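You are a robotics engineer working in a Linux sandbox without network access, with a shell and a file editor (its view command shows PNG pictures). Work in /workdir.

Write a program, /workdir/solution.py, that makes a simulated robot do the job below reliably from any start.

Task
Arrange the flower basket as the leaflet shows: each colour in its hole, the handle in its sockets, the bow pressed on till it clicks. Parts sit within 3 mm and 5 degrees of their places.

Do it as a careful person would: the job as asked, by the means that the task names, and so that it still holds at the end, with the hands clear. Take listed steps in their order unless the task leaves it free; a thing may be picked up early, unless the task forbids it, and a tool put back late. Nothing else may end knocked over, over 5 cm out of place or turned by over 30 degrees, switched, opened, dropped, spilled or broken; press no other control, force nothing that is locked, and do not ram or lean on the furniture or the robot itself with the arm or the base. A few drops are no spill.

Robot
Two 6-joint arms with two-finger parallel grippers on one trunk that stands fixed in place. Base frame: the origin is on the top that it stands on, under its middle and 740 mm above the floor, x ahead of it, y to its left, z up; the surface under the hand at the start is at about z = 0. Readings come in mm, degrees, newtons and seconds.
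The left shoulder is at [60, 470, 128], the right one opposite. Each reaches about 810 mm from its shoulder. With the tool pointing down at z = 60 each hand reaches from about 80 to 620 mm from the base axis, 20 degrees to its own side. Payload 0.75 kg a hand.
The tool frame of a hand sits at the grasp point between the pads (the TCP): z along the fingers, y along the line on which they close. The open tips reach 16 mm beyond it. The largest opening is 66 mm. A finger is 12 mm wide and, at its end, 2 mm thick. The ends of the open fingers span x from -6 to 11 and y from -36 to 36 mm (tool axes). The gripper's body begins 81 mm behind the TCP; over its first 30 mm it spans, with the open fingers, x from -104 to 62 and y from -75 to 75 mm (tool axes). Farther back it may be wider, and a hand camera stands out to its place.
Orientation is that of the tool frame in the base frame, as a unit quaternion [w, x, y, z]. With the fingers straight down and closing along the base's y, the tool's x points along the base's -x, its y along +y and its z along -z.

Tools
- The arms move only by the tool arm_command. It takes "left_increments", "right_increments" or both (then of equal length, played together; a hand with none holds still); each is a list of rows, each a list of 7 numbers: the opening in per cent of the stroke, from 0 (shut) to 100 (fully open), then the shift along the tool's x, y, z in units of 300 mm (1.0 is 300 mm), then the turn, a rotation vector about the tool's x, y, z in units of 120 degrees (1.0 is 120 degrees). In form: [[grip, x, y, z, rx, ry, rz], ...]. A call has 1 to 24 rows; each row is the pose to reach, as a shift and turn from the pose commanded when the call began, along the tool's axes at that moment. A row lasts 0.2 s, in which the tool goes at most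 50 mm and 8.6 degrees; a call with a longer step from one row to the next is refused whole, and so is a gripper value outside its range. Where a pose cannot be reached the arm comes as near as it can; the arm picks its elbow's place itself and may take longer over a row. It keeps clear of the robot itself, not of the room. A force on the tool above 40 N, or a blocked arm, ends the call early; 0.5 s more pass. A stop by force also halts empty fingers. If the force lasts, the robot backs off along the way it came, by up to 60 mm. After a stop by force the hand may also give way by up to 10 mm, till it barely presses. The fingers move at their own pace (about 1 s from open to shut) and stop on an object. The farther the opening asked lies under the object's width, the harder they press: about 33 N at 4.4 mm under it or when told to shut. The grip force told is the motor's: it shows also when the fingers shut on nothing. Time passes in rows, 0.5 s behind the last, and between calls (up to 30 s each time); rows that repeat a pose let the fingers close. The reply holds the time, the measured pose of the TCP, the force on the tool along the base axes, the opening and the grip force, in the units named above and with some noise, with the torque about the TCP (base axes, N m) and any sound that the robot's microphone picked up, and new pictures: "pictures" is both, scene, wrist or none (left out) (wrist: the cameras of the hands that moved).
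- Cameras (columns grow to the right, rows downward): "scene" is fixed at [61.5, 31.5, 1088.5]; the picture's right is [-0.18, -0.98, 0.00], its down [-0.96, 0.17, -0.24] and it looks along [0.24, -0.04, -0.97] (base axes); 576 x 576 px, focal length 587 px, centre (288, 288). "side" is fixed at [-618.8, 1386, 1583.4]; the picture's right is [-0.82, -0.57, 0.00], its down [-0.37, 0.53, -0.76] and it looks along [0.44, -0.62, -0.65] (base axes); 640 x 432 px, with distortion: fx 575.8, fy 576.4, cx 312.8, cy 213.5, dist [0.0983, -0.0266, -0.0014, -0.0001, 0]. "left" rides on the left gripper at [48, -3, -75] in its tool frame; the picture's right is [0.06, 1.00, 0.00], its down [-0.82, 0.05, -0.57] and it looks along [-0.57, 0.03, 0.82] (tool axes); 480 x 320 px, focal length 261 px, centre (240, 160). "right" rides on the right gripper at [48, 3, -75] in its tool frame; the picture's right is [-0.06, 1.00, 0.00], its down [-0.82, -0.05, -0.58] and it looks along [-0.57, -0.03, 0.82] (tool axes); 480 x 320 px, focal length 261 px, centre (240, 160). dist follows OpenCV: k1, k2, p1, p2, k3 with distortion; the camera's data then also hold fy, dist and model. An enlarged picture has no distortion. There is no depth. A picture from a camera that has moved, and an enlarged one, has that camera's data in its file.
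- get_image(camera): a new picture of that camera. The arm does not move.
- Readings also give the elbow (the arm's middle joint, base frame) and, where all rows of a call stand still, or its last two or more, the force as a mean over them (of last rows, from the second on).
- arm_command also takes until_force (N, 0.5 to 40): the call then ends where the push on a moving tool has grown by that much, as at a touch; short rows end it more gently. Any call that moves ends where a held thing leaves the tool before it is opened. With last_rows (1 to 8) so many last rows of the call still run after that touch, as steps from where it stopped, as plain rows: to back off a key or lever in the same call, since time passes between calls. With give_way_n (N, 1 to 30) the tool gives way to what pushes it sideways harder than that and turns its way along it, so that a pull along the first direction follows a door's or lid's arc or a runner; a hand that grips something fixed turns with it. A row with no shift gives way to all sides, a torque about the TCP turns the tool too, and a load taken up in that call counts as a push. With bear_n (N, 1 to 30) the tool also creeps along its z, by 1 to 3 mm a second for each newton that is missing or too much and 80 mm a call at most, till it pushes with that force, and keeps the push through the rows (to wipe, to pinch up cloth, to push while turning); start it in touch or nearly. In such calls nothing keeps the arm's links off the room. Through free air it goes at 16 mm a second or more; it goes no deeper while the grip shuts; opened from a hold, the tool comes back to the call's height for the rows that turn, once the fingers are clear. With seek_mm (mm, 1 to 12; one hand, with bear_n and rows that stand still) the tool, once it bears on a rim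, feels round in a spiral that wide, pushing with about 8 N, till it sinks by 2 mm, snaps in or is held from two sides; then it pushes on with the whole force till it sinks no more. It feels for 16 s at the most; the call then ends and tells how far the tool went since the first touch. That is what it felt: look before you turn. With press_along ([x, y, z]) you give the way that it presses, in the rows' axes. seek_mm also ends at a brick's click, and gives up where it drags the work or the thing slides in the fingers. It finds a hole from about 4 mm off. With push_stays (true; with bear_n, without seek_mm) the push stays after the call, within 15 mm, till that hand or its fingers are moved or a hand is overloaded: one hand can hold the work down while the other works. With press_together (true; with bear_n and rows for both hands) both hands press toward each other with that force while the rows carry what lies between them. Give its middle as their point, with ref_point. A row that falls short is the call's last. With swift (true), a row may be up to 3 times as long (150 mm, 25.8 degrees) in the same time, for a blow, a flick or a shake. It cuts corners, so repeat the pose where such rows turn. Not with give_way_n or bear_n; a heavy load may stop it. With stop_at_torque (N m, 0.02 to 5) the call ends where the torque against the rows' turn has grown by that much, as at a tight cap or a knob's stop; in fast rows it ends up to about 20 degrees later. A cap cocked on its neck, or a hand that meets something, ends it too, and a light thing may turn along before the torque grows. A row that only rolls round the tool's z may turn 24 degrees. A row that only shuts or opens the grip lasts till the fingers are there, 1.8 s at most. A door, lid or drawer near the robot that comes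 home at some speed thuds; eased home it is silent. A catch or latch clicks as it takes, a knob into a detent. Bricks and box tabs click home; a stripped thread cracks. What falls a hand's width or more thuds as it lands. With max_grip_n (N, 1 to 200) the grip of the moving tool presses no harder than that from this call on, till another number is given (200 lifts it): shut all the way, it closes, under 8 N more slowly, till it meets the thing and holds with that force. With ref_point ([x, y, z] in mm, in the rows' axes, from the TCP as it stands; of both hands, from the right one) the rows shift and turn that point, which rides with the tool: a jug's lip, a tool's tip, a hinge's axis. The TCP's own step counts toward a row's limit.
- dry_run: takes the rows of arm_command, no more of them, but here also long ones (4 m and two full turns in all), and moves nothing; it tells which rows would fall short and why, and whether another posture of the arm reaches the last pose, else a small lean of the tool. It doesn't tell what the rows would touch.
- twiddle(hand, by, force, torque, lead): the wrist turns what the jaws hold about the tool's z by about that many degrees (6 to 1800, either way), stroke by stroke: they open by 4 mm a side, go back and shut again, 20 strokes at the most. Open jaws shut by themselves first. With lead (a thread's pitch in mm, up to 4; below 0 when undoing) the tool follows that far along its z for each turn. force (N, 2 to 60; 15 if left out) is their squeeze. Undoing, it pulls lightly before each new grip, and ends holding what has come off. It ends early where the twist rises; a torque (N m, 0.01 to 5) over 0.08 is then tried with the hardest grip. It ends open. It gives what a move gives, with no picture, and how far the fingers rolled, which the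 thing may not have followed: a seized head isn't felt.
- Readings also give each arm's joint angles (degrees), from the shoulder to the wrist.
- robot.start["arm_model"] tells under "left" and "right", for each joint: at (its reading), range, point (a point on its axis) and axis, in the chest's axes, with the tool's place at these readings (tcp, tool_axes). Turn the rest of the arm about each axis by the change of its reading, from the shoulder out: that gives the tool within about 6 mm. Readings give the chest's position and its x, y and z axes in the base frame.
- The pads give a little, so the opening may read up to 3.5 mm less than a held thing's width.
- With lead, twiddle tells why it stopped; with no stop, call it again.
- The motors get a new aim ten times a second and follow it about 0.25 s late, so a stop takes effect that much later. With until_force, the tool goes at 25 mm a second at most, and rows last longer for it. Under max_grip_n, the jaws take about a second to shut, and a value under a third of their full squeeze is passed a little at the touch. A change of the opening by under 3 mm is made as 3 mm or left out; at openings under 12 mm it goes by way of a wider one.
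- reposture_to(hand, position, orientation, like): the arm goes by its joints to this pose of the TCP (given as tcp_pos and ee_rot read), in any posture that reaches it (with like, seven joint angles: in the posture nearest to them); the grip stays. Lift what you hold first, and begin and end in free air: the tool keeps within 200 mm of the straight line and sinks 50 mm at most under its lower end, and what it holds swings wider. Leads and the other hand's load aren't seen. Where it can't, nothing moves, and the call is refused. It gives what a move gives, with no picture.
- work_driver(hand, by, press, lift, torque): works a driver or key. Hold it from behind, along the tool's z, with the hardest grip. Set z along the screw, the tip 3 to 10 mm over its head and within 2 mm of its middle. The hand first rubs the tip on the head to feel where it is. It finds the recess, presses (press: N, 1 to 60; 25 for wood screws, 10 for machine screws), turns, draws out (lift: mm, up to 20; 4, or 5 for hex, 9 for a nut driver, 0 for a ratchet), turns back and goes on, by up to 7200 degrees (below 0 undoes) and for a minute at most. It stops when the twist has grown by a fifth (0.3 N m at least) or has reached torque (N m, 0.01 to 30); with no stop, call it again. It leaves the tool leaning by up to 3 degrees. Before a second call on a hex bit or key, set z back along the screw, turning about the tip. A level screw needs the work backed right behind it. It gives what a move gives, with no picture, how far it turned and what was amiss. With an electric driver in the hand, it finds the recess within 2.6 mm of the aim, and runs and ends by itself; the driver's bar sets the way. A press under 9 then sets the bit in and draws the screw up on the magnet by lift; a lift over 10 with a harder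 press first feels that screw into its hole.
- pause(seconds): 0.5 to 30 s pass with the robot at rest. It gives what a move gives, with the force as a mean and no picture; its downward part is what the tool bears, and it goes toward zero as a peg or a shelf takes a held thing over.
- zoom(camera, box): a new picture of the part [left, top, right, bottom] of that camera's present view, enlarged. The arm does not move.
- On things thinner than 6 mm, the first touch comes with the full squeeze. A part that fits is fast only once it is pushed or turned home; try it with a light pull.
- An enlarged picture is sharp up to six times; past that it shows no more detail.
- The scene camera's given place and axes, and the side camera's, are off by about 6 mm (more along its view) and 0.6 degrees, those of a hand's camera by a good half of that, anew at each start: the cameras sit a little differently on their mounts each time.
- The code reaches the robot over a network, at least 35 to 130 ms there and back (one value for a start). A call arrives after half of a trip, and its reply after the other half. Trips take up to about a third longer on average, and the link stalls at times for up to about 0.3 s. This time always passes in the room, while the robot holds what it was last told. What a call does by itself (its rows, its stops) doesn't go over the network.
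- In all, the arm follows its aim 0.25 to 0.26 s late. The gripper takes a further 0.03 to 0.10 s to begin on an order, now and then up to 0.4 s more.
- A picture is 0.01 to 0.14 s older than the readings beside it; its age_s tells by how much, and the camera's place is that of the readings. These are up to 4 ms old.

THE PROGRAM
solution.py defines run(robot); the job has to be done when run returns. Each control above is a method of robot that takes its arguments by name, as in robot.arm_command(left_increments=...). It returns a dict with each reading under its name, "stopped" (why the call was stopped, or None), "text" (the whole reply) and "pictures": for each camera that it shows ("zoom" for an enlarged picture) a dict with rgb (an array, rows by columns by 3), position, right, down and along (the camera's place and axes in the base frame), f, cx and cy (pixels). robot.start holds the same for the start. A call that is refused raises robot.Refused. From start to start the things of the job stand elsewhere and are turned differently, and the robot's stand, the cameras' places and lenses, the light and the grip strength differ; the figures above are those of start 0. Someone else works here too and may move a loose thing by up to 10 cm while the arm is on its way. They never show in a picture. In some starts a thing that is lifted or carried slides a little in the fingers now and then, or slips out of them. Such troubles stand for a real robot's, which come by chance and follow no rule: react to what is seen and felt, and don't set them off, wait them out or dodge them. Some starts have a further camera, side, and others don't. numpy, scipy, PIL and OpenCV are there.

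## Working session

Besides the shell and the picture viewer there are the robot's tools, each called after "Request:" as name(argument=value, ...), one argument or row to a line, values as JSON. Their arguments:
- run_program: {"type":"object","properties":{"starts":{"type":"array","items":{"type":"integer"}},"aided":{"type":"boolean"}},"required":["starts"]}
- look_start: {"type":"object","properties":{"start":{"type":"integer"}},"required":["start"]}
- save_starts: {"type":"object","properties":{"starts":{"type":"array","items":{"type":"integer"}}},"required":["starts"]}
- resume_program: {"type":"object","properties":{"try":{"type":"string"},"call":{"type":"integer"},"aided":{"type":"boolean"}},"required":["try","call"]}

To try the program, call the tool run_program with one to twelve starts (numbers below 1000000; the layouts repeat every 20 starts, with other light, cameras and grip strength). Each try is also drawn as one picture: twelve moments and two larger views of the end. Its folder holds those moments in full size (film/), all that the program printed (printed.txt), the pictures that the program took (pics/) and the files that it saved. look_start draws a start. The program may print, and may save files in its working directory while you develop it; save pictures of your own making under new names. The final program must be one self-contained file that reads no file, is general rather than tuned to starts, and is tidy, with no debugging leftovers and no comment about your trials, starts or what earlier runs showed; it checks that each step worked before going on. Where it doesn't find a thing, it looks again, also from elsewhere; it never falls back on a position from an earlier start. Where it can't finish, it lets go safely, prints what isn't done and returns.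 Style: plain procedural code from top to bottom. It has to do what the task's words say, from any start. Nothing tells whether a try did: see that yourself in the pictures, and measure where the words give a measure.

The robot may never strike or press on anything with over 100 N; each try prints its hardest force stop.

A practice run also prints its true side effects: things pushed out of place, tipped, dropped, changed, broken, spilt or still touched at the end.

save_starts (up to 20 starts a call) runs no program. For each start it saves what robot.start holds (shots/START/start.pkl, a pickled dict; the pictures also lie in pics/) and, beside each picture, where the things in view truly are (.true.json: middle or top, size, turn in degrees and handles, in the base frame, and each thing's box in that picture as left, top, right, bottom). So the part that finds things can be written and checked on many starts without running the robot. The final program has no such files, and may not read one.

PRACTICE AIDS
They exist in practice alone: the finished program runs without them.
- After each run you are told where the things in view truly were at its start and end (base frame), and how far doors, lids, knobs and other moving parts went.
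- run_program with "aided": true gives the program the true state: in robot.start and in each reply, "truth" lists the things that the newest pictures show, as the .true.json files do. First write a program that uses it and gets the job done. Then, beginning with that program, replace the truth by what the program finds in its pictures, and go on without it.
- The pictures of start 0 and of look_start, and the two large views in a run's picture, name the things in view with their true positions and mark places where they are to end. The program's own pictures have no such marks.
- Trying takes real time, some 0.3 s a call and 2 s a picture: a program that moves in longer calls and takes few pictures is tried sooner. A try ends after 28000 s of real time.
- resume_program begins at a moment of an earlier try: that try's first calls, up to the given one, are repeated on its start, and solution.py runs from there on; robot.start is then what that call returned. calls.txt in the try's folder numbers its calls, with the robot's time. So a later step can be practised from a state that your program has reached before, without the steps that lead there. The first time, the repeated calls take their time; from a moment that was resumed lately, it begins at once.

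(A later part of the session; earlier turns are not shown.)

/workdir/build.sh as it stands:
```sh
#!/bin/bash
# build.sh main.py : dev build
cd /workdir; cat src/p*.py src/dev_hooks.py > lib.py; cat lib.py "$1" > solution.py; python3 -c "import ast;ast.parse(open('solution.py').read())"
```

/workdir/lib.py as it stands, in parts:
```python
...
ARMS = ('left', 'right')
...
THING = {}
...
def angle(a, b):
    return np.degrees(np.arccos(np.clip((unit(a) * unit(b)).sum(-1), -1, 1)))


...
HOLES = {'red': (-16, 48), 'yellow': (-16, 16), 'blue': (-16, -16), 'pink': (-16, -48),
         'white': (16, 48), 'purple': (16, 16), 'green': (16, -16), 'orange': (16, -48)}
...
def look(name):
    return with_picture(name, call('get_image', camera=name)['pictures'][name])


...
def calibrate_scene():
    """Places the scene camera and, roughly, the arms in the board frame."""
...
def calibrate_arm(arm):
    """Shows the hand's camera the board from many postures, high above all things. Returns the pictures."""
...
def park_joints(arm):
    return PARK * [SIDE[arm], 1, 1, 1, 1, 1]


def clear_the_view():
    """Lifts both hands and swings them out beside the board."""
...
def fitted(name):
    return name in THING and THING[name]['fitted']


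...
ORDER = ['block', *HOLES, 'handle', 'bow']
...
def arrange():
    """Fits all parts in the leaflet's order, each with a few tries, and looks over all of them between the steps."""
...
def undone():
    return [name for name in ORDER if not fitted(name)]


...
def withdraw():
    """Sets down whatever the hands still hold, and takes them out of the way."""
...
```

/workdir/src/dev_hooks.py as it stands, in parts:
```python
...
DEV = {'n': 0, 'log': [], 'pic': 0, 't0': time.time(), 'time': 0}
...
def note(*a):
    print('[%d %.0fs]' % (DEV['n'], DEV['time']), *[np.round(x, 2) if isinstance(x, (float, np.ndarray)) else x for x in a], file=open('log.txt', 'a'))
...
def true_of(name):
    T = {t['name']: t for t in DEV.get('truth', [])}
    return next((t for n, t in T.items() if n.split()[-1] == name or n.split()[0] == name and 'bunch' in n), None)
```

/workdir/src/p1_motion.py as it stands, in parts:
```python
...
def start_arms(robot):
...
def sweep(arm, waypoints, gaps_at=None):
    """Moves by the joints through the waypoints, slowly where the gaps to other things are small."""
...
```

```bash
cd /workdir && cat src/p6_skills.py
```

```text
# ---------------------------------------------------------------- getting about

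def travel(arm, goal):
    """Takes the arm to these joint readings round all obstacles."""
    if ARM[arm]['aim_lost']:
        reset_aim(arm)
    for margin, count in ((16, 25), (15, 50), (9, 80), (4, 120)):
        path = find_path(arm, goal, margin, count)
        if path is not None:
            solids = surroundings(arm)
            note('travel', arm, margin, len(path))
            return sweep(arm, path, lambda q: (gaps_along(arm, q, solids) * [1, 3]).min(1))
        if norm(goal - park_joints(arm)) > 1 and not ARM[OTHER[arm]]['load']:
            park(OTHER[arm])
    raise Trouble('the ' + arm + ' arm found no free way')


def park(arm):
    if abs(ARM[arm]['q'] - park_joints(arm)).max() > 4:
        travel(arm, park_joints(arm))


def draw_up(arm, rise):
    """Draws the tool straight up by this much, or as far as the arm reaches. True if it went all the way."""
    tool, T = pose(arm)
    points = tool + np.linspace(0, rise, 13)[:, None] * way_out(T)
    reached = np.cumprod(leeway(joints_for(arm, points[1:], T)) > -5).sum()
    line(arm, points[reached], T, 3.5, False)
    return reached == 12


def watch(arm, name, points, radius, along=None):
    """Takes an empty hand to where its camera sees these points of a thing. Returns its picture, or None if there is no such place."""
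    q = viewpoint(arm, points, obstacles(but=[name]) + arm_solids(OTHER[arm]), radius, along)
    if q is None:
        return None
    ARM[arm]['opening'] = STROKE
    travel(arm, q)
    return look_by_hand(arm)


# ---------------------------------------------------------------- finding

ORDER = ['block', *HOLES, 'handle', 'bow']


def overview():
    """Pictures of the work top, taken by the hands from high up, and of the corners behind the basket and the racks."""
    pictures = []
    for arm in ARMS:
        for x, y, z, heading, lean in FURTHER_VIEWS:
            q = joints_for(arm, np.array([x, SIDE[arm] * y, z]), pointing(SIDE[arm] * heading, lean))
            if gaps_along(arm, q[None], surroundings(arm)).min() > 18:
                travel(arm, q)
                pictures.append(look_by_hand(arm))
        for corner in ([[105, 190, 15], [105, 310, 15]], [[72, -40, 15], [72, 70, 15]]) if not ARM[arm]['load'] else ():
            pictures.append(watch(arm, None, np.multiply(corner, [1, SIDE[arm], 1]), 90, Y))
        park(arm)
    return [cam for cam in pictures if cam]


def relocate(name, p, R):
    """Notes a thing's new pose. What is fitted into the basket goes along with it."""
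    p0, R0 = where(name)
    spin = turn(turn_of(R @ R0.T))
    whole = name in ('basket', 'block') and fitted(name)
    for thing in [THING[other] for other in THING if fitted(other)] if whole else [THING[name]]:
        thing.update(p=p + spin @ (thing['p'] - p0), R=spin @ thing['R'])


def sits(name):
    """True if a part that rests is in its place."""
    if not fitted(ANCHOR[name]):
        return False
    (p, R), (goal, axes) = where(name), goal_of(name)
    note('sits', name, p - goal, turn_of(as_held(name, R, axes) @ axes.T))
    if name == 'bow':
        return STATE['clicked'] and norm(p - goal) < 8
    height, tilt = {'block': (2.4, 2.5), 'handle': (7.0, 3.0)}.get(name, (4.0, 15.0))
    return norm((p - goal)[:2]) < 6 and abs(p - goal)[2] < height and angle(R[:, 2], axes[:, 2]) < tilt


def find(name, tiles, pictures):
    """Searches the scene camera's pictures and those of the hands for a thing. One that has been in a hand may have fallen."""
    score, p, R = best_guess(name, tiles + pictures, len(tiles))
    if score < 0.45:
        score, p, R = best_guess(name, tiles + pictures)
    fallen = name in STATE['handled'] and name not in HOLES and not (name == 'bow' and STATE['clicked'])
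    if fallen:
        tipped = best_guess(name, tiles + pictures, len(tiles), True)
        note('fallen', name, score, tipped[0])
        fallen = tipped[0] > score + 0.03 or name == 'bow'
        score, p, R = tipped if tipped[0] > score + 0.03 else (score, p, R)
    note('find', name, score, p, R is not None and R[:, 2])
    if p is None or score < 0.25 and not confirmed(name, tiles, p, R, False):
        THING.pop(name, None)
    elif name in ('basket', 'block') and fitted(name):
        relocate(name, p, as_held(name, R, THING[name]['R']))
    else:
        THING[name] = {'p': p, 'R': R, 'views': [], 'fitted': name == 'basket', 'fallen': fallen}
        STATE['guessed'].setdefault(name, []).append(p)


def look_round(pictures=None):
    """Checks that all things are where they were, and searches for those that are not."""
    for arm in ARMS:
        park(arm)
    if 'leaflet' not in THING:
        find('leaflet', [look_closely('scene', [[x, y, 0] for x in (130, 280) for y in (-330, 330)], 0)], [])
    tiles = [look_closely('scene', corners_of([x, y, 10], [150, 185, 0]), 0) for x in (-180, 100) for y in (-335, 0, 335)]
    for name in ['basket'] * (not fitted('block')) + ORDER:
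        if not holder(name) and (name not in THING or not confirmed(name, tiles, *where(name))):
            note('missing', name, name in THING)
            was_fitted, pictures = fitted(name), pictures or overview()
            find(name, tiles, pictures)
            if was_fitted and name in THING and not fitted(name):
                accept(name)


def refit(name, views, older=()):
    """Fits a resting thing to new pictures and to those that showed it there before."""
    thing = THING[name]
    every = [*views, *older]
    loose = looseness(name, thing['fallen'])
    score, p, R = climb(name, every, thing['p'][None], thing['R'][None], loose, lambda p, R: likelihood(name, p, R), (1.2, 0.8, 0.5, 0.3))
    p, R, shares, _ = fit_outline(name, every, p, as_held(name, R, thing['R']), 0.6 * loose, (2, 1.5, 1, 0.8, 0.8))
    note('refit', name, 'score', score, 'shares', shares, 'p', p, 'z', R[:, 2], 'moved', p - thing['p'], angle(R[:, 2], thing['R'][:, 2]))
    if shares[:len(views)].max() < 0.45 or score < 0.2:
        del THING[name]
        raise Trouble('the ' + name + ' is not where it was')
    relocate(name, p, R)
    thing['views'] = every[:4]
    STATE['guessed'].pop(name, None)


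def inspect(name):
    """Looks at a resting thing from near by, with the scene camera as a second eye."""
    p, R = where(name)
    points = extent(name, p, R)
    middle = np.array([p, (p + points.mean(0)) / 2 if name == 'handle' else p - 0.5 * STEM.get(name, 0) * R[:, 2]])
    views = []
    for arm in sorted(ARMS, key=lambda arm: norm(ARM[arm]['base'][0] - p)):
        older = [look_closely('scene', points, 25)]
        if watch(arm, name, middle, norm(points - middle.mean(0)).max()):
            views = [look_closely(arm, points, 15)]
            break
    refit(name, views, older) if views else refit(name, older)
    if name == 'bow' and THING[name]['fallen']:
        relocate(name, *right_way_up(views + older, *where(name)))


# ---------------------------------------------------------------- picking up

def holder(name):
    return next((arm for arm in ARMS if ARM[arm]['load'] and ARM[arm]['load'][0] == name), None)


def hold(arm, name, p, R):
    """Notes that the arm holds a part, which has this pose now."""
    tool, T = pose(arm)
    ARM[arm]['load'] = (name, (p - tool) @ T, T.T @ R)


def present_grasp(arm):
    state = ARM[arm]
    return grasp(*state['load'][1:], state['width'], min(state['width'] + 10, STROKE), 0)


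def best_fit(arm):
    """How well the held part can be fitted as it is held, and in which pose."""
    name = ARM[arm]['load'][0]
    return best_pose(arm, name, present_grasp(arm), *goal_of(name), RISE[name], obstacles(but=[name]))


def as_held(name, R, like):
    """Of the poses that look the same as R, the one nearest to like."""
    if name in HOLES:
        return swing(like[:, 2], R[:, 2]) @ like
    return R @ about(2, 180.0 * (R[:, 1] @ like[:, 1] < 0))


def pick(name, arm, grip, at):
    """Picks a part up with this grasp."""
    state, thing = ARM[arm], THING[name]
    park(OTHER[arm])
    P, T = tool_for((grip['p'], grip['R']), *at)
    way, rise = way_out(T), lift_of(name, at[1])
    set_opening(arm, grip['opening'])
    travel(arm, joints_for(arm, P + (rise + 8) * way, T))
    line(arm, P + rise * way, T, 4.0)
    look_by_hand(arm)
    refit(name, [look_closely(arm, extent(name, *at), 12)], thing['views'])
    at = thing['p'], as_held(name, levelled(name, thing['R']), at[1])
    P, T = tool_for((grip['p'], grip['R']), *at)
    state['way_back'] = P + rise * way, T
    if rise > 30:
        line(arm, P + 26 * way, T, 6.0)
    home_in(arm, P, T, np.array([[3, 0, 12.0]]), way, 4.0, 0.9)
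    set_opening(arm, 0, max_grip_n=10 if name in HOLES else 25)
    note('width', state['width'])
    if not -5 < state['width'] - grip['width'] < 4 or state['width'] < 1.2:
        set_opening(arm, grip['opening'])
        del THING[name]
        raise Trouble('the fingers missed the ' + name)
    state['held_width'] = state['width']
    hold(arm, name, *at)
    thing['views'] = []
    STATE['handled'].add(name)
    line(arm, pose(arm)[0] + 0.45 * rise * way, T, 3.0, False)
    line(arm, P + rise * way, T, 8.0)
    state['way_back'] = None
    if name != 'handle':
        check_load(arm, [look_closely(arm, extent(name, *where(name)), 15)])


def check_load(arm, views):
    """Fits what the arm holds to the pictures."""
    name = ARM[arm]['load'][0]
    p0, R0 = where(name)
    T = pose(arm)[1]

    def prior(p, R):
        return np.exp(-0.05 * norm((p - p0) @ T / [5, 1.5, 5]) ** 2 - 0.15 / len(views) * norm(turn_of(R @ R0.T) @ T / [8, 15, 8]) ** 2)

    places = p0 + np.array([[x, 0, z] for x in (-4, 0, 4) for z in (-8, -4, 0, 4)]) @ T.T
    pivoted = crossed(places, turn(np.arange(-24, 25, 1.5)[:, None] * T[:, 1]) @ R0)
    _, p, R = climb(name, views, *pivoted, np.r_[2, 2, 2, np.full(3, 1.5 if name == 'handle' else 4)], prior, (1.5, 1.0, 0.5, 0.3))
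    doubt = [3, 0.5, 3, 1.5, 8, 5] if name == 'bow' else [3, 1, 3, 5, 8, 5]
    p, R, shares, _ = fit_outline(name, views, p0, R0, doubt, (2, 1.5, 1, 0.8, 0.8), T, (p, as_held(name, R, R0)))
    hold(arm, name, p, R)
    note('load', name, 'shares', shares, 'in hand', ARM[arm]['load'][1], 'change', (p - p0) @ T, turn_of(R @ R0.T) @ T)
    return shares.max() > 0.45


def let_go(arm, rise):
    """Opens the fingers and draws the hand away."""
    state = ARM[arm]
    name, opening = state['load'][0], present_grasp(arm)['opening']
    THING[name] = dict(zip('pR', where(name)), views=[], fitted=False, fallen=False)
    state['load'] = None
    set_opening(arm, opening)
    tool, T = pose(arm)
    way = -T[:, 2] if name == 'handle' and abs(T[:, 1] @ THING[name]['R'][:, 0]) < 0.5 else way_out(T)
    line(arm, tool + 0.4 * rise * way, T, 4.0)
    line(arm, tool + rise * way, T, 8.0)
    state['way_back'] = None


def lay_down(arm):
    """Sets the held part down on the board, where it can be picked up well."""
    name = ARM[arm]['load'][0]
    drops = (1, 3, 6) + (11, 17, 25, 35) * (name in HOLES)
    _, p, R = best_rest(arm, name, present_grasp(arm), resting_places(name, fitting_grasps(name)), drops)
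    if p is None and name not in HOLES:
        middles, radii = arm_spheres(arm, ARM[arm]['q'], present_grasp(arm)['opening'], ARM[arm]['load'])
        p, R = free_poses(name, BOARD_Z + where(name)[0][2] - (middles[0, :, 2] - radii).min(), where(name)[1])
        _, p, R = best_rest(arm, name, present_grasp(arm), (p, R, -norm(p - where(name)[0]) / 100))
    note('lay', name, p, R is not None and R[:, 2])
    if p is None:
        raise Trouble('there is no place to lay the ' + name + ' down')
    P, T = tool_for(ARM[arm]['load'][1:], p, R)
    travel(arm, joints_for(arm, P + 28 * Z, T))
    line(arm, P + 10 * Z, T, 6.0)
    home_in(arm, P, T, np.array([[3, 0, 12.0]]), Z, 3.5)
    let_go(arm, 28)
    THING[name]['fallen'] = name in ('handle', 'bow')
    inspect(name)


def take(name, plan):
    """Picks a part up by this plan and, unless it can be fitted as it is held, lays it down again."""
    if plan is None:
        raise Trouble('the hands cannot get at the ' + name)
    _, arm, grip, at, ready = plan
    note('plan', name, plan[0], arm, grip['p'], grip['R'][:, 2], ready)
    ARM[arm]['ready'] = ready
    pick(name, arm, grip, at)
    if not ready:
        lay_down(arm)


def fetch(name):
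    """Picks a part up so that it can be fitted. Returns the arm."""
    for arm in ARMS:
        if ARM[arm]['load'] and not (holder(name) == arm and ARM[arm]['ready'] and best_fit(arm)[0] > -np.inf):
            lay_down(arm)
    for _ in range(5):
        if holder(name):
            return holder(name)
        plan = plan_pick(name)
        other = in_the_way(name, plan)
        if other:
            inspect(other)
            take(other, plan_pick(other, aside=True))
        else:
            take(name, plan)
    raise Trouble('the ' + name + ' could not be taken so that it fits')


# ---------------------------------------------------------------- fitting

DEPTH = dict({name: HOLE_DEPTH for name in HOLES}, block=36 - BLOCK_RISE, handle=PIN - 1, bow=STUD_TOP - STUD_FOOT)
ENDS = dict({name: np.array([-STEM[name] * Z]) for name in HOLES}, block=np.array([[0, -65, -36.0], [0, 65, -36]]),
            handle=np.array([[0, -SPAN, -LEG - PIN], [0, SPAN, -LEG - PIN]]), bow=np.zeros((1, 3)))


def above(arm, height):
    """The tool's pose that holds its part this high above its place."""
    name = ARM[arm]['load'][0]
    p, R = goal_of(name)
    return tool_for(ARM[arm]['load'][1:], p + height * R[:, 2], as_held(name, R, where(name)[1]))


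def miss_of(name):
    """How far the part's ends lie beside and above their places."""
    p, R = where(name)
    goal, axes = goal_of(name)
    return (p + ENDS[name] @ R.T - goal - ENDS[name] @ as_held(name, axes, R).T) @ axes


def close_ups(name, eyes):
    """Enlarged pictures of a part and of where it goes in."""
    goal, axes = goal_of(name)
    mouths = goal + (ENDS[name] + DEPTH[name] * Z) @ axes.T
    views = [look_closely(eye, np.vstack([extent(name, *where(name)), mouths]), 16) for eye in eyes]
    if name == 'handle':
        views += [look_closely(eye, [mouth - 5 * Z, mouth + 45 * Z], 22) for eye in eyes[1:] for mouth in mouths]
    return views


def measure(arm, eyes):
    """Measures the held part against the part that takes it. Returns its miss."""
    name = ARM[arm]['load'][0]
    anchor = ANCHOR[name]
    views = close_ups(name, eyes)
    doubt = [1.5, 1, 1, 0.3, 0.5, 0.3] if anchor == 'handle' else [0.4, 0.4, 0.2 * (anchor == 'block') + 0.01, 0.01, 0.01, 0.3]
    p, R, shares, _ = fit_outline(anchor, views, *where(anchor), doubt)
    note('anchor', anchor, shares, p - where(anchor)[0], turn_of(R @ where(anchor)[1].T))
    if shares.max() < 0.4:
        raise Trouble('the ' + anchor + ' is not where it was')
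    relocate(anchor, p, R)
    anchored = [on_anchor(cam, anchor) for cam in views]
    note('shifts', *[(a['p'] - b['p']).round(1) for a, b in zip(anchored, views)], np.array([a['doubt'] for a in anchored]))
    if not check_load(arm, anchored):
        ARM[arm]['ready'] = False
        raise Trouble('the ' + name + ' is not seen in the fingers')
    note('miss', miss_of(name).ravel())
    return miss_of(name)


def lower(arm, height, step, within=None):
    name, place, axes = ARM[arm]['load']
    home_in(arm, *above(arm, height), place + ENDS[name] @ axes.T, Z, step, within)


def lead_in(arm):
    """Carries the held part to its place, lines it up by sight and lowers its ends in. Returns the cameras that watch it."""
    state = ARM[arm]
    name, depth = state['load'][0], DEPTH[state['load'][0]]
    score, p, R = best_fit(arm)
    note('bring', name, score)
    state['clicked'] = False
    if score == -np.inf:
        raise Trouble('the ' + name + ' cannot be fitted as it is held')
    travel(arm, joints_for(arm, *tool_for(state['load'][1:], p + RISE[name] * Z, R)))
    look_by_hand(arm)
    state['way_back'] = pose(arm)
    line(arm, *above(arm, RISE[name] - 9), 4.0)
    goal, axes = goal_of(name)
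    mouths = goal + (ENDS[name] + depth * Z) @ axes.T
    points = np.vstack([mouths + Z, mouths + 10 * Z])
    if name in ('handle', 'bow'):
        points = np.vstack([points, goal + np.array([[0, 0.8, 0], [0, -0.8, 0]]) @ axes.T * (SPAN if name == 'handle' else 25) + 11 * Z])
    watched = watch(OTHER[arm], name, points, norm(points - points.mean(0)).max() + 20, unit(pose(arm)[1][:, 1] * [1, 1, 0]))
    eyes = ['scene'] + [arm] * (name != 'handle') + [OTHER[arm]] * bool(watched)
    checkpoint(name + '_over')
    for attempt in range(6):
        measure(arm, eyes)
        upright = as_held(name, axes, where(name)[1])
        if rate(arm, present_grasp(arm), goal[None], upright[None], depth, obstacles(but=[name]))[0] == -np.inf:
            state['ready'] = state['ready'] and attempt == 0
            raise Trouble('the ' + name + ' has shifted in the fingers')
        if attempt or name == 'handle':
            line(arm, *above(arm, RISE[name] - 12), 2.0)
            measure(arm, eyes)
        for allowed in (0.9, 1.3, 2.2 if name == 'handle' else 1.8):
            lower(arm, depth + 4, 2.5, 0.9)
            beside = norm(measure(arm, eyes)[:, :2]).max()
            if not allowed < beside < 3.5:
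                break
        if beside <= allowed:
            for _ in range(2):
                lower(arm, depth - 7, 2.0)
                sunk = depth - measure(arm, eyes)[:, 2].max()
                if sunk > 3.5 or state['clicked']:
                    return eyes
                if sunk < 1.5:
                    break
        draw_up(arm, RISE[name] - 6 - miss_of(name)[:, 2].min())
    raise Trouble('the ' + name + ' did not go in')


def click_on(arm):
    """Presses the bow on till it clicks: in the grip or, if it slides there, with the shut fingertips."""
    state = ARM[arm]
    set_opening(arm, 0, max_grip_n=200)
    press(arm, state['load'][1], 9.0)
    let_go(arm, 30)
    if not state['clicked']:
        set_opening(arm, 0)
        state['way_back'] = tool, T = pose(arm)
        tips = np.array([3, 0, 16.5])
        home_in(arm, goal_of('bow')[0] + 22 * Z - T @ tips, T, tips[None], Z, 4.0, 1.2)
        home_in(arm, goal_of('bow')[0] + 17 * Z - T @ tips, T, tips[None], Z, 3.0)
        press(arm, tips, 10.0)
        line(arm, tool, T, 6.0)
        state['way_back'] = None
        set_opening(arm, 30)
    STATE['clicked'] = state['clicked']


def put_in(arm):
    """Fits the held part and checks how it sits."""
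    name = ARM[arm]['load'][0]
    eyes = lead_in(arm)
    checkpoint(name + '_in')
    lower(arm, 2.0 if name in (*HOLES, 'bow') else -1.0, 3.5)
    note('down', miss_of(name).ravel(), ARM[arm]['force'])
    click_on(arm) if name == 'bow' else let_go(arm, 40)
    refit(name, [on_anchor(cam, ANCHOR[name]) for cam in close_ups(name, eyes)])
    if not accept(name):
        raise Trouble('the ' + name + ' does not sit in its place')


def accept(name):
    """Notes a part as fitted if it sits in its place."""
    if sits(name):
        (p, R), (goal, axes) = where(name), goal_of(name)
        if name in HOLES:
            p, R = np.r_[p[:2], goal[2]], swing(Z, np.r_[(p - goal)[:2], STEM[name]]) @ axes
        elif name == 'handle':
            p, R = goal, axes
        THING[name].update(p=p, R=as_held(name, R, axes), views=[], fitted=True, fallen=False)
    return fitted(name)


def back_out(arm):
    """Draws a hand that was stopped among things back into free air."""
    way_back, ARM[arm]['way_back'] = ARM[arm]['way_back'], None
    if way_back and not draw_up(arm, max(way_back[0][2] - pose(arm)[0][2], 0)):
        line(arm, *way_back, 4.0, False)


def fit(name):
    """Takes a close look at a part and, unless it sits in its place, puts it there."""
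    for thing in ['basket', name] if name == 'block' else [name]:
        if thing not in THING:
            raise Trouble('the ' + thing + ' was not found')
        if not holder(name):
            inspect(thing)
    if holder(name) or not accept(name):
        put_in(fetch(name))


def arrange():
    """Fits all parts in the leaflet's order, each with a few tries, and looks over all of them between the steps."""
    tries = dict.fromkeys(ORDER, 0)
    while max(tries.values()) < 8:
        name = (undone() or ORDER)[0]
        try:
            for arm in ARMS:
                back_out(arm)
            look_round()
            if not undone():
                return
            name = undone()[0]
            checkpoint(name)
            fit(name)
        except (Trouble, STATE['robot'].Refused) as trouble:
            print('Trying again:', trouble)
            note('TROUBLE', trouble)
        tries[name] += 1
    raise Trouble('there were too many tries at the ' + name)


def undone():
    return [name for name in ORDER if not fitted(name)]


def set_down_here(arm):
    """Lowers the held part straight down as far as there is room, and lets it go."""
    tool, T = pose(arm)
    path = joints_for(arm, tool - np.arange(0, 400, 4.0)[:, None] * Z, T)
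    free = np.cumprod(gaps_along(arm, path, surroundings(arm)).min(1) > 0.7).sum()
    follow(arm, path[:max(free, 1)])
    let_go(arm, 28)


def if_possible(step, arm):
    try:
        step(arm)
    except (Trouble, STATE['robot'].Refused) as trouble:
        print('While withdrawing:', trouble)


def withdraw():
    """Sets down whatever the hands still hold, and takes them out of the way."""
    for arm in ARMS:
        if_possible(back_out, arm)
        for step in (lay_down, set_down_here):
            if ARM[arm]['load']:
                if_possible(step, arm)
        if 'pole' in STATE:
            if_possible(back_out, arm)
            if_possible(park, arm)
```

```bash
cd /workdir && cat src/p5_planning.py; cat src/dev_hooks.py
```

```text
# ---------------------------------------------------------------- planning

def grasp(place, R, width, opening, merit, final=True):
    """A way to hold a thing: its pose in the tool frame, the openings, and whether it can be fitted from there."""
    return {'p': np.array(place, float), 'R': R, 'width': width, 'opening': opening, 'merit': merit, 'final': final, 'brush': 0}


def for_tight_spots(grip):
    """The grasp with the fingers barely open and less deep, and allowed to brush what stands next to the thing."""
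    shallow = grip['p'] + 4.5 * Z * (grip['p'] == [2.5, 0, 8]).all()
    return dict(grip, p=shallow, opening=min(grip['width'] + 6, STROKE), merit=grip['merit'] - 10, final=False, brush=3.5)


def slanted(pitch, skew=0.0):
    """The axes, in the tool frame, of a thing that hangs at this slant within the pads' plane and this skew out of it."""
    return about(1, pitch) @ about(0, 180.0 + skew)


def flower_grasps(name):
    seen = 18 if STEM[name] > 70 else 35
    grasps = [grasp([2.5, 0, 8], slanted(pitch), 21, 32, -abs(pitch - 20) / 30 - 2 * (not 0 <= pitch <= seen))
              for pitch in range(-55, 56, 5)]
    for pitch, skew in itertools.product(range(-120, 121, 10), (0, -15, 15, -30, 30, -42, 42)):
        if abs(pitch) > 40:
            grasps.append(grasp([2.5, 0, 8], slanted(pitch, skew), 21 + abs(skew) / 14, 29 + abs(skew) / 14, -1 - abs(skew) / 15, False))
        if abs(pitch) > 50 and not skew:
            R = slanted(pitch)
            grasps += [grasp([3, 0, 12.5] + 21 * R[:, 2], R, 9.5, 18, -5, False), grasp([3, 0, 13.5] + 34 * R[:, 2], R, 5, 15, -8, False)]
    return grasps


def upright_grasps(held_at, depth, width, opening, merit=0.0, pitches=range(-45, 46, 5)):
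    """For a thing that is held across its x, at this point of it and this far along the fingers."""
    turns = [slanted(pitch) @ about(2, 90.0) for pitch in pitches]
    return [grasp([3, 0, depth] - R @ held_at, R, width, opening, merit - angle(-R[:, 2], Z) / 30, R[2, 2] < 0) for R in turns]


def handle_grasps():
    """Across its top or, for a handle that lies, across a leg."""
    grasps = upright_grasps(0 * Z, 9, 11, 26)
    for k, pitch, spin, depth in itertools.product((5, 6, 7), range(-125, 126, 10), (0, 180), (10, 15)):
        rising = np.r_[0, np.subtract(ARCH[k - 1], ARCH[k + 1])]
        R = about(2, spin) @ slanted(pitch) @ tool_axes(rising, Y).T
        if abs(pitch) >= 35:
            grasps.append(grasp([3, 0, depth] - R @ np.r_[0, ARCH[k]], R, 11, 24, -8 - depth / 2.5, abs(pitch) < 90))
    return grasps


def bow_grasps():
    """Across its knot from above or below or, to roll it over, from end to end."""
    grasps = upright_grasps(9 * Z, 10.5, 14, 26) + upright_grasps(9 * Z, 14, 14, 22, -3)
    grasps += upright_grasps(7 * Z, 12, 14, 22, 0, range(140, 221, 20))
    for R, depth in itertools.product(slanted(np.arange(-180, 180, 7.5)), (12, 14.5)):
        grasps.append(grasp([3, 0, depth] - 8.6 * R[:, 2], R, 57.5, STROKE, 8 - depth, False))
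    return grasps


GRASPS = {name: flower_grasps(name) for name in HOLES}
GRASPS.update(block=upright_grasps(-8 * Z, 10, 56, STROKE) + upright_grasps(-2 * Z, 10, 56, STROKE, -6),
              handle=handle_grasps(), bow=bow_grasps())
RISE = dict({name: 50.0 for name in HOLES}, block=42.0, handle=54.0, bow=32.0)


def same_poses(name, p, R):
    """All poses in which a thing looks as it does at these."""
    spins = about(2, np.arange(0, 360, 10.0) if name in HOLES else np.array([0, 180.0]))
    R = np.reshape(R, (-1, 1, 3, 3)) @ spins
    return np.repeat(np.reshape(p, (-1, 3)), len(spins), 0), R.reshape(-1, 3, 3)


def tool_for(hold, p, R):
    """The tool's pose when a thing, at this pose in the tool frame, has the pose p, R."""
    T = R @ hold[1].T
    return p - T @ hold[0], T


def way_out(T):
    """Upward, but within the plane between the pads."""
    return unit(Z - T[..., 2:, 1] * T[..., 1])


def leeway(q):
    """Degrees to the nearest limit of the joints. The wrist bends less far toward the block on its back."""
    high = Q_HIGH - np.maximum(0, -25 * np.cos(np.radians(q[..., 5:]))) * [0, 0, 0, 0, 1, 0]
    return np.minimum(q - Q_LOW, high - q).min(-1)


def rate(arm, grip, p, R, rise, solids):
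    """How well the hand gets at the thing, at each of these poses, with this grasp. Hopeless ones are -inf."""
    P, T = tool_for((grip['p'], grip['R']), p, R)
    q = joints_for(arm, P + np.array([0, 0.3, 0.6, 1])[:, None, None] * rise * way_out(T), T)
    room = leeway(q).min(0)
    good = np.nonzero((room > 2) & (abs(T[:, 2, 1]) < 0.65))[0]
    scores = np.full(len(P), -np.inf)
    if len(good):
        low = clearance(*arm_spheres(arm, q[0, good], grip['opening']), FLOOR)
        good = good[low > 1.2 - grip['brush'] / 3]
    if len(good):
        middles, radii = arm_spheres(arm, q[:, good].reshape(-1, 6), grip['opening'])
        radii = np.where(radii > 0, radii + 3, -grip['brush'])
        gap = np.minimum(clearance(middles, radii, solids, 10.0), clearance(middles[:, radii > 0], radii[radii > 0], FLOOR, 10.0))
        gap = gap.reshape(4, -1).min(0)
        lean = angle(T[good, :, 2], -Z)
        merit = grip['merit'] - 8 / (1 + gap.clip(0)) - 12 / room[good] - 12 * abs(T[good, 2, 1]) - (lean / 60) ** 4
        scores[good] = np.where(gap > 1, merit, -np.inf)
    return scores


def best_pose(arm, name, grip, p, R, rise, solids):
    """Of all the poses that look the same, the one that suits this grasp best, and its score."""
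    p, R = same_poses(name, p, R)
    scores = rate(arm, grip, p, R, rise, solids)
    return scores.max(), p[scores.argmax()], R[scores.argmax()]


def surroundings(arm):
    """The solids that an arm, with what it holds, has to keep clear of."""
    return obstacles(but=(ARM[arm]['load'] or ())[:1]) + arm_solids(OTHER[arm], extra=8.0)


def gaps_along(arm, q, solids):
    """The gaps that the arm leaves to the solids and, at a third of their size, to the floor."""
    middles, radii = arm_spheres(arm, q, max(ARM[arm]['width'], ARM[arm]['opening']), ARM[arm]['load'])
    gaps = np.column_stack([clearance(middles, radii, solids), clearance(middles, radii, FLOOR, 90.0) / 3])
    for blocked in ARM[arm]['blocked']:
        gaps[:, 0] = np.minimum(gaps[:, 0], distance_moved(q, blocked) / 4 - 15)
    return np.where(leeway(q)[:, None] > -3, gaps, -100)


def distance_moved(a, b):
    return (np.radians(abs(a - b)) * [520, 520, 420, 200, 260, 130]).sum(-1) * 0.7


def stations(arm, ends, count):
    """Joint readings that a path may lead through: round its ends, and high up between them."""
    random = np.random.default_rng(count)
    p, R = true_chain(arm, ends[0] + random.uniform(0, 1, (count, 1)) * (ends[1] - ends[0]))[:2]
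    nodes = [[park_joints(arm)], joints_for(arm, p + random.uniform([-120, -60, 30], [30, 60, 260], (count, 3)), R)]
    for end, other in (ends, ends[::-1]):
        p, R = true_chain(arm, end)[:2]
        shifts = unit(random.normal([0, 0, 0.8], 1, (count, 3))) * random.uniform(25, 220, (count, 1))
        shifts[:12] = np.kron([[30], [70], [140]], [Z, -R[:, 2], -X, unit(ARM[arm]['base'][0] - p) + Z])
        near = joints_for(arm, p + shifts, R)
        blend = random.uniform(0, 1, (count, 1)) * (random.uniform(size=(count, 6)) < 0.5)
        nodes += [near, near + blend * (other - near), near + blend * (park_joints(arm) - near)]
    return np.vstack(nodes)


def find_path(arm, goal, margin, count):
    """Waypoints for the joints that keep this margin from everything, as far as the path's two ends allow."""
    solids = surroundings(arm)
    ends = np.array([ARM[arm]['q'], goal])
    at_ends = np.minimum(gaps_along(arm, ends, solids), margin) - [1.5, 0.7]
    nodes = stations(arm, ends, count)
    nodes = np.vstack([ends, nodes[(leeway(nodes) > 2) & (gaps_along(arm, nodes, solids).min(1) > margin)]])
    lengths = distance_moved(nodes[:, None], nodes) + 60
    tolls, cleared = np.zeros(len(nodes)), set()
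    for _ in range(6 * count):
        way, before = [1], dijkstra(lengths + tolls, indices=0, return_predecessors=True)[1]
        while way[0] > 0:
            way.insert(0, before[way[0]])
        if way[0] < 0:
            break
        for a, b in sorted(set(zip(way, way[1:])) - cleared):
            q = np.linspace(nodes[a], nodes[b], int(lengths[a, b] / 14))
            needed = (at_ends + distance_moved(q[:, None], ends)[..., None] * [0.15, 0.06]).min(1).clip(max=margin)
            if np.any(gaps_along(arm, q, solids) < needed):
                lengths[a, b] = lengths[b, a] = np.inf
                tolls[[a, b]] += 60
                break
            cleared.add((a, b))
        else:
            return nodes[way[1:]]
    return None


def viewpoint(arm, points, solids, radius, along=None):
    """Joint readings from which the hand's camera sees the points, and this far round them, if it can along this line."""
    middle = points.mean(0)
    random = np.random.default_rng(0)
    count = 8000
    reach = max(160.0, 2.0 * radius) + random.uniform(0, 1, count) ** 1.5 * 160
    dip, heading = random.uniform(15, 80, count), random.uniform(0, 360, count)
    R = about(2, heading) @ about(1, 90 + dip) @ about(2, random.normal(-90, 45, count)) @ about(0, -9.0)
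    eyes = middle - reach[:, None] * (R @ about(0, 9.0))[..., 2]
    q = joints_for(arm, *tool_for(ARM[arm]['mount'], eyes, R))
    merit = -reach / 100 - 10 / leeway(q).clip(1) - distance_moved(q, ARM[arm]['q']) / 1500
    if along is None:
        merit -= abs(dip - 45) / 25 + 6 * (0.7 - np.sin(np.radians(angle(eyes - middle, STATE['scene']['p'] - middle)))).clip(0)
    else:
        merit -= abs(dip - 35) / 20 + 3 * (about(2, heading)[..., 1] @ along) ** 2
    order = np.argsort(-merit)
    order = order[leeway(q[order]) > 4]
    place, axes = ARM[arm]['mount']
    cam = dict(hand_camera(arm), p=place, R=axes, tool=(0 * Z, np.eye(3)), width=STROKE, rgb=np.zeros((320, 480)))
    uv = project(cam, place + (points - eyes[order, None]) @ R[order] @ axes.T)
    order = order[(in_picture(cam, uv, 20) & (sample(finger_mask(cam, 7), uv) == 0)).all(1)]
    for first in range(0, len(order), 60):
        some = order[first:first + 60]
        for point in points:
            some = some[in_sight(eyes[some], point, solids) > 1.5] if len(some) else some
        if len(some):
            some = some[(gaps_along(arm, q[some], surroundings(arm)) > [20, 13]).all(1)]
        if len(some):
            return q[some[0]]
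    return None


def goal_of(name):
    """Where a part belongs, going by the part that takes it."""
    if name in HOLES:
        p, R = where('block')
        return p + R @ [*HOLES[name], STEM[name] - HOLE_DEPTH], R
    p, R = where('handle' if name == 'bow' else 'basket')
    return p + R[:, 2] * {'block': BLOCK_RISE, 'handle': LEG + 1, 'bow': STUD_FOOT}[name], R


def levelled(name, R):
    """The pose of a flower or the bow, spun about its long axis till the fingers would close level on it."""
    if name == 'bow' and R[2, 2] > 0 and abs(R[2, 0]) < 0.4:
        return tool_axes(Z - R[2, 1] * R[:, 1], R[:, 1])
    if name not in HOLES or R[2, 2] > 0.95:
        return R
    return tool_axes(R[:, 2], np.cross(Z, R[:, 2]))


def fitting_grasps(name):
    """The arms and grasps with which a part can be put in its place, and their scores there.

    A part may pivot a little in the fingers, so a grasp counts for less if its neighbours do not work.
    """
    if ANCHOR[name] not in THING:
        return []
    solids = obstacles(but=[name])
    grips = [grip for grip in GRASPS[name] if grip['final']]
    apart = np.array([[norm(turn_of(a['R'].T @ b['R'])) + (a['width'] != b['width']) * 90 for a in grips] for b in grips])
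    found = []
    for arm in ARMS:
        scores = np.array([best_pose(arm, name, grip, *goal_of(name), RISE[name], solids)[0] for grip in grips])
        risks = ((apart < 6) * 1.5 + (apart < 11)) @ np.isinf(scores)
        found += [(score - risk, arm, grip) for score, risk, grip in zip(scores, risks, grips) if score > -np.inf]
    return found


def lift_of(name, R):
    """How far a part is lifted straight up from where it rests."""
    return 25.0 if name in HOLES and R[2, 2] < 0.9 else RISE[name]


def free_poses(name, height, R):
    """Poses of a part on the board, at this height and turned from R about the upright, that are clear of all else."""
    spots = np.array([[x, s * y, height] for s in (1, -1) for x in (-115, -80, -45, -10, 20) for y in (0, 70, 130, 180, 230, 290, 350)])
    p, R = crossed(spots, about(2, np.arange(0, 360, 30.0)) @ R)
    spheres = as_spheres(SHAPE[name]['solids'])
    middles = p[:, None] + spheres[:, :3] @ np.swapaxes(R, 1, 2)
    free = clearance(middles, spheres[:, 3], obstacles(but=[name])) > 24
    free &= np.all(abs(middles[..., :2]) < np.subtract(BOARD_HALF, 14), (1, 2))
    return p[free], R[free]


def resting_places(name, fitting):
    """Free poses on the board from which a part can be picked up and fitted, and how well. The bow may be left partly rolled over."""
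    rolls = {'block': [0], 'handle': [90], 'bow': [0, 40, 80, 180]}.get(name) or [np.degrees(np.arccos(9.5 / STEM[name]))]
    solids = obstacles(but=[name])
    places = []
    for roll in rolls:
        lying = about(1, roll)
        p, R = free_poses(name, BOARD_Z - extent(name, 0 * Z, lying)[:, 2].min(), lying)
        p, R = np.repeat(p, 2, 0), (R[:, None] @ about(2, np.array([0, 180.0]))).reshape(-1, 3, 3)
        scores = np.full(len(p), -25 - roll / 4)
        for score, arm, grip in fitting:
            scores = np.maximum(scores, rate(arm, grip, p, R, lift_of(name, lying), solids) + score - grip['merit'])
        scores = np.repeat(scores.reshape(-1, 2).max(1), 2) - norm(p - where(name)[0]) / 400
        best = np.argsort(-scores)[:160]
        places.append((p[best], R[best], scores[best]))
    return [np.concatenate(column) for column in zip(*places)]


def best_rest(arm, name, grip, places, drops=(1, 3, 6)):
    """Of these places, the one that is best for letting a part go from this grasp, just above the board, and its score.

    Where a flower's head cannot be brought low, its stem slants down to the board.
    """
    p, R, later = places
    if name in HOLES and abs(grip['R'][1, 2]) > 0.1:
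        p, R, later = *same_poses(name, p[:60], R[:60]), np.repeat(later[:60], 36)
    elif name in HOLES:
        R = R @ tool_axes(grip['R'][:, 2], Y).T @ grip['R']
    solids = obstacles(but=[name])
    for drop in drops if len(p) else ():
        slanting = turn(unit(np.cross(R[..., 2], Z)) * np.degrees(max(drop - 4, 0) / STEM.get(name, np.inf))) @ R
        scores = rate(arm, grip, p + drop * Z, slanting, 25.0, solids) + later - grip['merit'] - drop / 2
        if scores.max() > -np.inf:
            return scores.max(), p[scores.argmax()] + drop * Z, slanting[scores.argmax()]
    return -np.inf, None, None


def plan_move(name, grips, pose, solids, fitting):
    """Plans to pick a part up with one of these grasps and to lay it down where it can be picked up better."""
    picks = [(*best_pose(arm, name, grip, *pose, lift_of(name, pose[1]), solids), arm, grip) for arm in ARMS for grip in grips]
    picks = sorted([pick for pick in picks if pick[0] > -np.inf], key=lambda pick: -pick[0])
    places = resting_places(name, fitting) if picks else None
    plans = []
    for here, p, R, arm, grip in picks[:60] if name in HOLES else picks:
        there = best_rest(arm, name, grip, places)[0] if len(plans) < 12 or name not in HOLES else -np.inf
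        plans += [(here + there - 2, arm, grip, (p, R), False)] * bool(there > -np.inf)
    return plans


def plan_pick(name, ignoring=(), aside=False):
    """The best way to pick a part up: score, arm, grasp, pose, and whether it can be fitted straight away. None if there is no way."""
    p, R = where(name)
    R = levelled(name, R)
    solids = obstacles(but=[name, *ignoring])
    fitting = fitting_grasps(name)
    plans = []
    for score, arm, grip in [] if aside else fitting:
        here, *at = best_pose(arm, name, grip, p, R, lift_of(name, R), solids)
        plans += [(score + here - grip['merit'], arm, grip, at, True)] * bool(here > -np.inf)
    if not plans or name != 'handle' and max(plan[0] for plan in plans) < -9:
        plans += plan_move(name, GRASPS[name], (p, R), solids, fitting)
    if not plans:
        plans = plan_move(name, [for_tight_spots(grip) for grip in GRASPS[name]], (p, R), solids, fitting)
    return max(plans, key=lambda plan: plan[0], default=None)


def in_the_way(name, plan):
    """A loose part that is better laid aside before this one is picked up by this plan, if there is one."""
    score = plan[0] if plan else -np.inf
    if score > -17:
        return None
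    distances = {other: norm((where(other)[0] - where(name)[0])[:2]) for other in (*HOLES, 'bow')
                 if other != name and other in THING and not fitted(other)}
    near = [other for other in sorted(distances, key=distances.get) if distances[other] < 170]
    for size in (1, 2):
        groups = itertools.combinations(near[:4], size)
        better, group = max([((plan_pick(name, group) or [-np.inf])[0], group) for group in groups], default=(-np.inf, None))
        if better > score + 3:
            return group[0]
    return None
import pickle, time, os, traceback
DEV = {'n': 0, 'log': [], 'pic': 0, 't0': time.time(), 'time': 0}
np.set_printoptions(precision=2, suppress=True, linewidth=200)
_call = call
def call(name, **kw):
    r = _call(name, **kw)
    DEV['n'] += 1
    DEV['time'] = r.get('time_s') or DEV['time']
    DEV['last'] = r
    if DEV['time'] > DEV.get('limit', 3300): raise SystemExit('time guard')
    if r.get('truth'): DEV['truth'] = r['truth']
    if r.get('stopped'): note('STOPPED', r['stopped'])
    extra = [l for l in r['text'].splitlines() if not l.startswith(('time_s', 'left_', 'right_', 'chest', 'pictures', 'truth', 'taken', 'head pan')) and 'joints allow' not in l]
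    if extra and name != 'zoom': note('text:', ' | '.join(extra)[:400])
    return r
_with_picture = with_picture
def with_picture(name, picture):
    cam = _with_picture(name, picture)
    os.makedirs('cams', exist_ok=True)
    DEV['pic'] = cam['id'] = DEV['n']
    ok, buf = cv2.imencode('.png', cam['rgb'][..., ::-1], [cv2.IMWRITE_PNG_COMPRESSION, 1])
    pickle.dump(dict(cam, rgb=buf, tag=DEV.get('tag', '')), open('cams/%04d.pkl' % DEV['n'], 'wb'))
    return cam
def note(*a):
    print('[%d %.0fs]' % (DEV['n'], DEV['time']), *[np.round(x, 2) if isinstance(x, (float, np.ndarray)) else x for x in a], file=open('log.txt', 'a'))
def checkpoint(name):
    note('CHECKPOINT', name, 'real %.0fs' % (time.time() - DEV['t0']))
    DEV.setdefault('cks', []).append(name)
    if DEV['cks'].count(name) > 1: name += str(DEV['cks'].count(name))
    pickle.dump(({k: v for k, v in STATE.items() if k != 'robot'}, ARM, {k: dict(t, views=[dict(c, images={}) for c in t['views']]) for k, t in THING.items()}, DEV['n']), open('ck_%s.pkl' % name, 'wb'))
def restore(robot, path):
    s, a, t, n = pickle.load(open('/workdir/' + path, 'rb'))
    [x.setdefault('fallen', False) for x in t.values()]; s.setdefault('handled', set()); s.setdefault('guessed', {}); STATE.update(s); ARM.update(a); THING.update(t); DEV['n'] = n; STATE['robot'] = robot
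_fit_outline = fit_outline
def fit_outline(name, views, *a, **k):
    r = _fit_outline(name, views, *a, **k)
    if os.path.isdir('cams'):
        os.makedirs('fits', exist_ok=True)
        for cam in views:
            if cam.get('id', 0) > DEV['n'] - 4:
                f = 'fits/%04d.pkl' % cam['id']
                old = pickle.load(open(f, 'rb')) if os.path.exists(f) else []
                pickle.dump(old + [(name, r[0], r[1], cam['p'])], open(f, 'wb'))
    return r
_send = send
def send(arm, aims, **o):
    a0, q0 = ARM[arm]['aim'].copy(), ARM[arm]['q'].copy()
    r = _send(arm, aims, **o)
    with open('moves.pkl', 'ab') as f: pickle.dump(dict(arm=arm, n=DEV['n'], a0=a0, q0=q0, aims=np.array(aims), q=ARM[arm]['q'].copy(), force=ARM[arm]['force'], torque=np.array(DEV['last'][arm + '_wrist_torque']), tag=DEV.get('tag', '')), f)
    return r
_send2 = send
def send(arm, aims, **o):
    """dev: DEV['drop'] = rows with a load after which the fingers open"""
    st = ARM[arm]
    if st['load'] and DEV.get('drop') is not None and st['load'][0] == DEV.get('drop_name', st['load'][0]):
        k = DEV['drop']
        if k >= len(aims):
            DEV['drop'] -= len(aims)
        else:
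            DEV['drop'] = None
            if k: _send2(arm, aims[:k], **o)
            name = st['load'][0]
            note('DROP', name, where(name)[0])
            st['opening'] = min(66, st['width'] + 12); st['load'] = None; del THING[name]
            _send2(arm, aims[k:k + 2], **o)
            raise Trouble('the ' + name + ' slipped out of the fingers')
    return _send2(arm, aims, **o)
def true_of(name):
    T = {t['name']: t for t in DEV.get('truth', [])}
    return next((t for n, t in T.items() if n.split()[-1] == name or n.split()[0] == name and 'bunch' in n), None)
```

```bash
cd /workdir && cat > e17.py <<'EOF'


_pick = pick
def pick(name, arm, grip, at):
    if name not in DEV.setdefault('dropped', set()) and name in HOLES:
        DEV['dropped'].add(name)
        DEV['drop_name'] = name
        DEV['drop'] = int(DEV['random'].integers(12, 45))
    _pick(name, arm, grip, at)

_look_round = look_round
def look_round(pictures=None):
    _look_round(pictures)
    for name in ORDER:
        if name in DEV.get('dropped', ()) and not fitted(name):
            look('scene')
            t = true_of(name)
            note('TRUE', name, t and (t['centre'], t['yaw'], t['tilt']), *([THING[name]['p'].round(1), round(float(angle(THING[name]['R'][:, 2], Z)))] if name in THING else ['-']))

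_fit = fit
def fit(name):
    DEV.setdefault('tries', {}).setdefault(name, 0)
    DEV['tries'][name] += 1
    if DEV['tries'][name] > 5 and name in HOLES:
        note('GIVEN UP', name)
        print('GIVEN UP', name)
        withdraw()
        ORDER.remove(name)
        return
    _fit(name)


def run(robot):
    start_arms(robot)
    DEV['limit'] = 4200
    DEV['random'] = np.random.default_rng(int(abs(robot.start['left_tcp_pos'][0] * 971 + robot.start['right_tcp_pos'][1] * 131)))
    try:
        clear_the_view()
        calibrate_scene()
        pictures = []
        for arm in ARMS:
            pictures += calibrate_arm(arm)
            sweep(arm, [park_joints(arm)])
        look_round(pictures)
        ORDER.remove('handle'); ORDER.remove('bow')
        arrange()
    except (Trouble, robot.Refused) as trouble:
        print('Stopped:', trouble)
        withdraw()
    print('Not done: ' + ', '.join(undone()) if undone() else 'The basket is arranged.')
EOF
./build.sh e17.py && cp -r src bak/src_033 && df -h /workdir | tail -1 && du -sh runs && ls runs | tail -20
```

```text
/dev/vda        252G   26G   56G  32% /
24G	runs
030_start6
030_start7
030_start8
031_start0
031_start2
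031_start3
031_start4
031_start5
031_start6
031_start7
031_start8
032_start10
032_start11
032_start12
032_start13
032_start14
032_start15
032_start16
032_start17
032_start9
```

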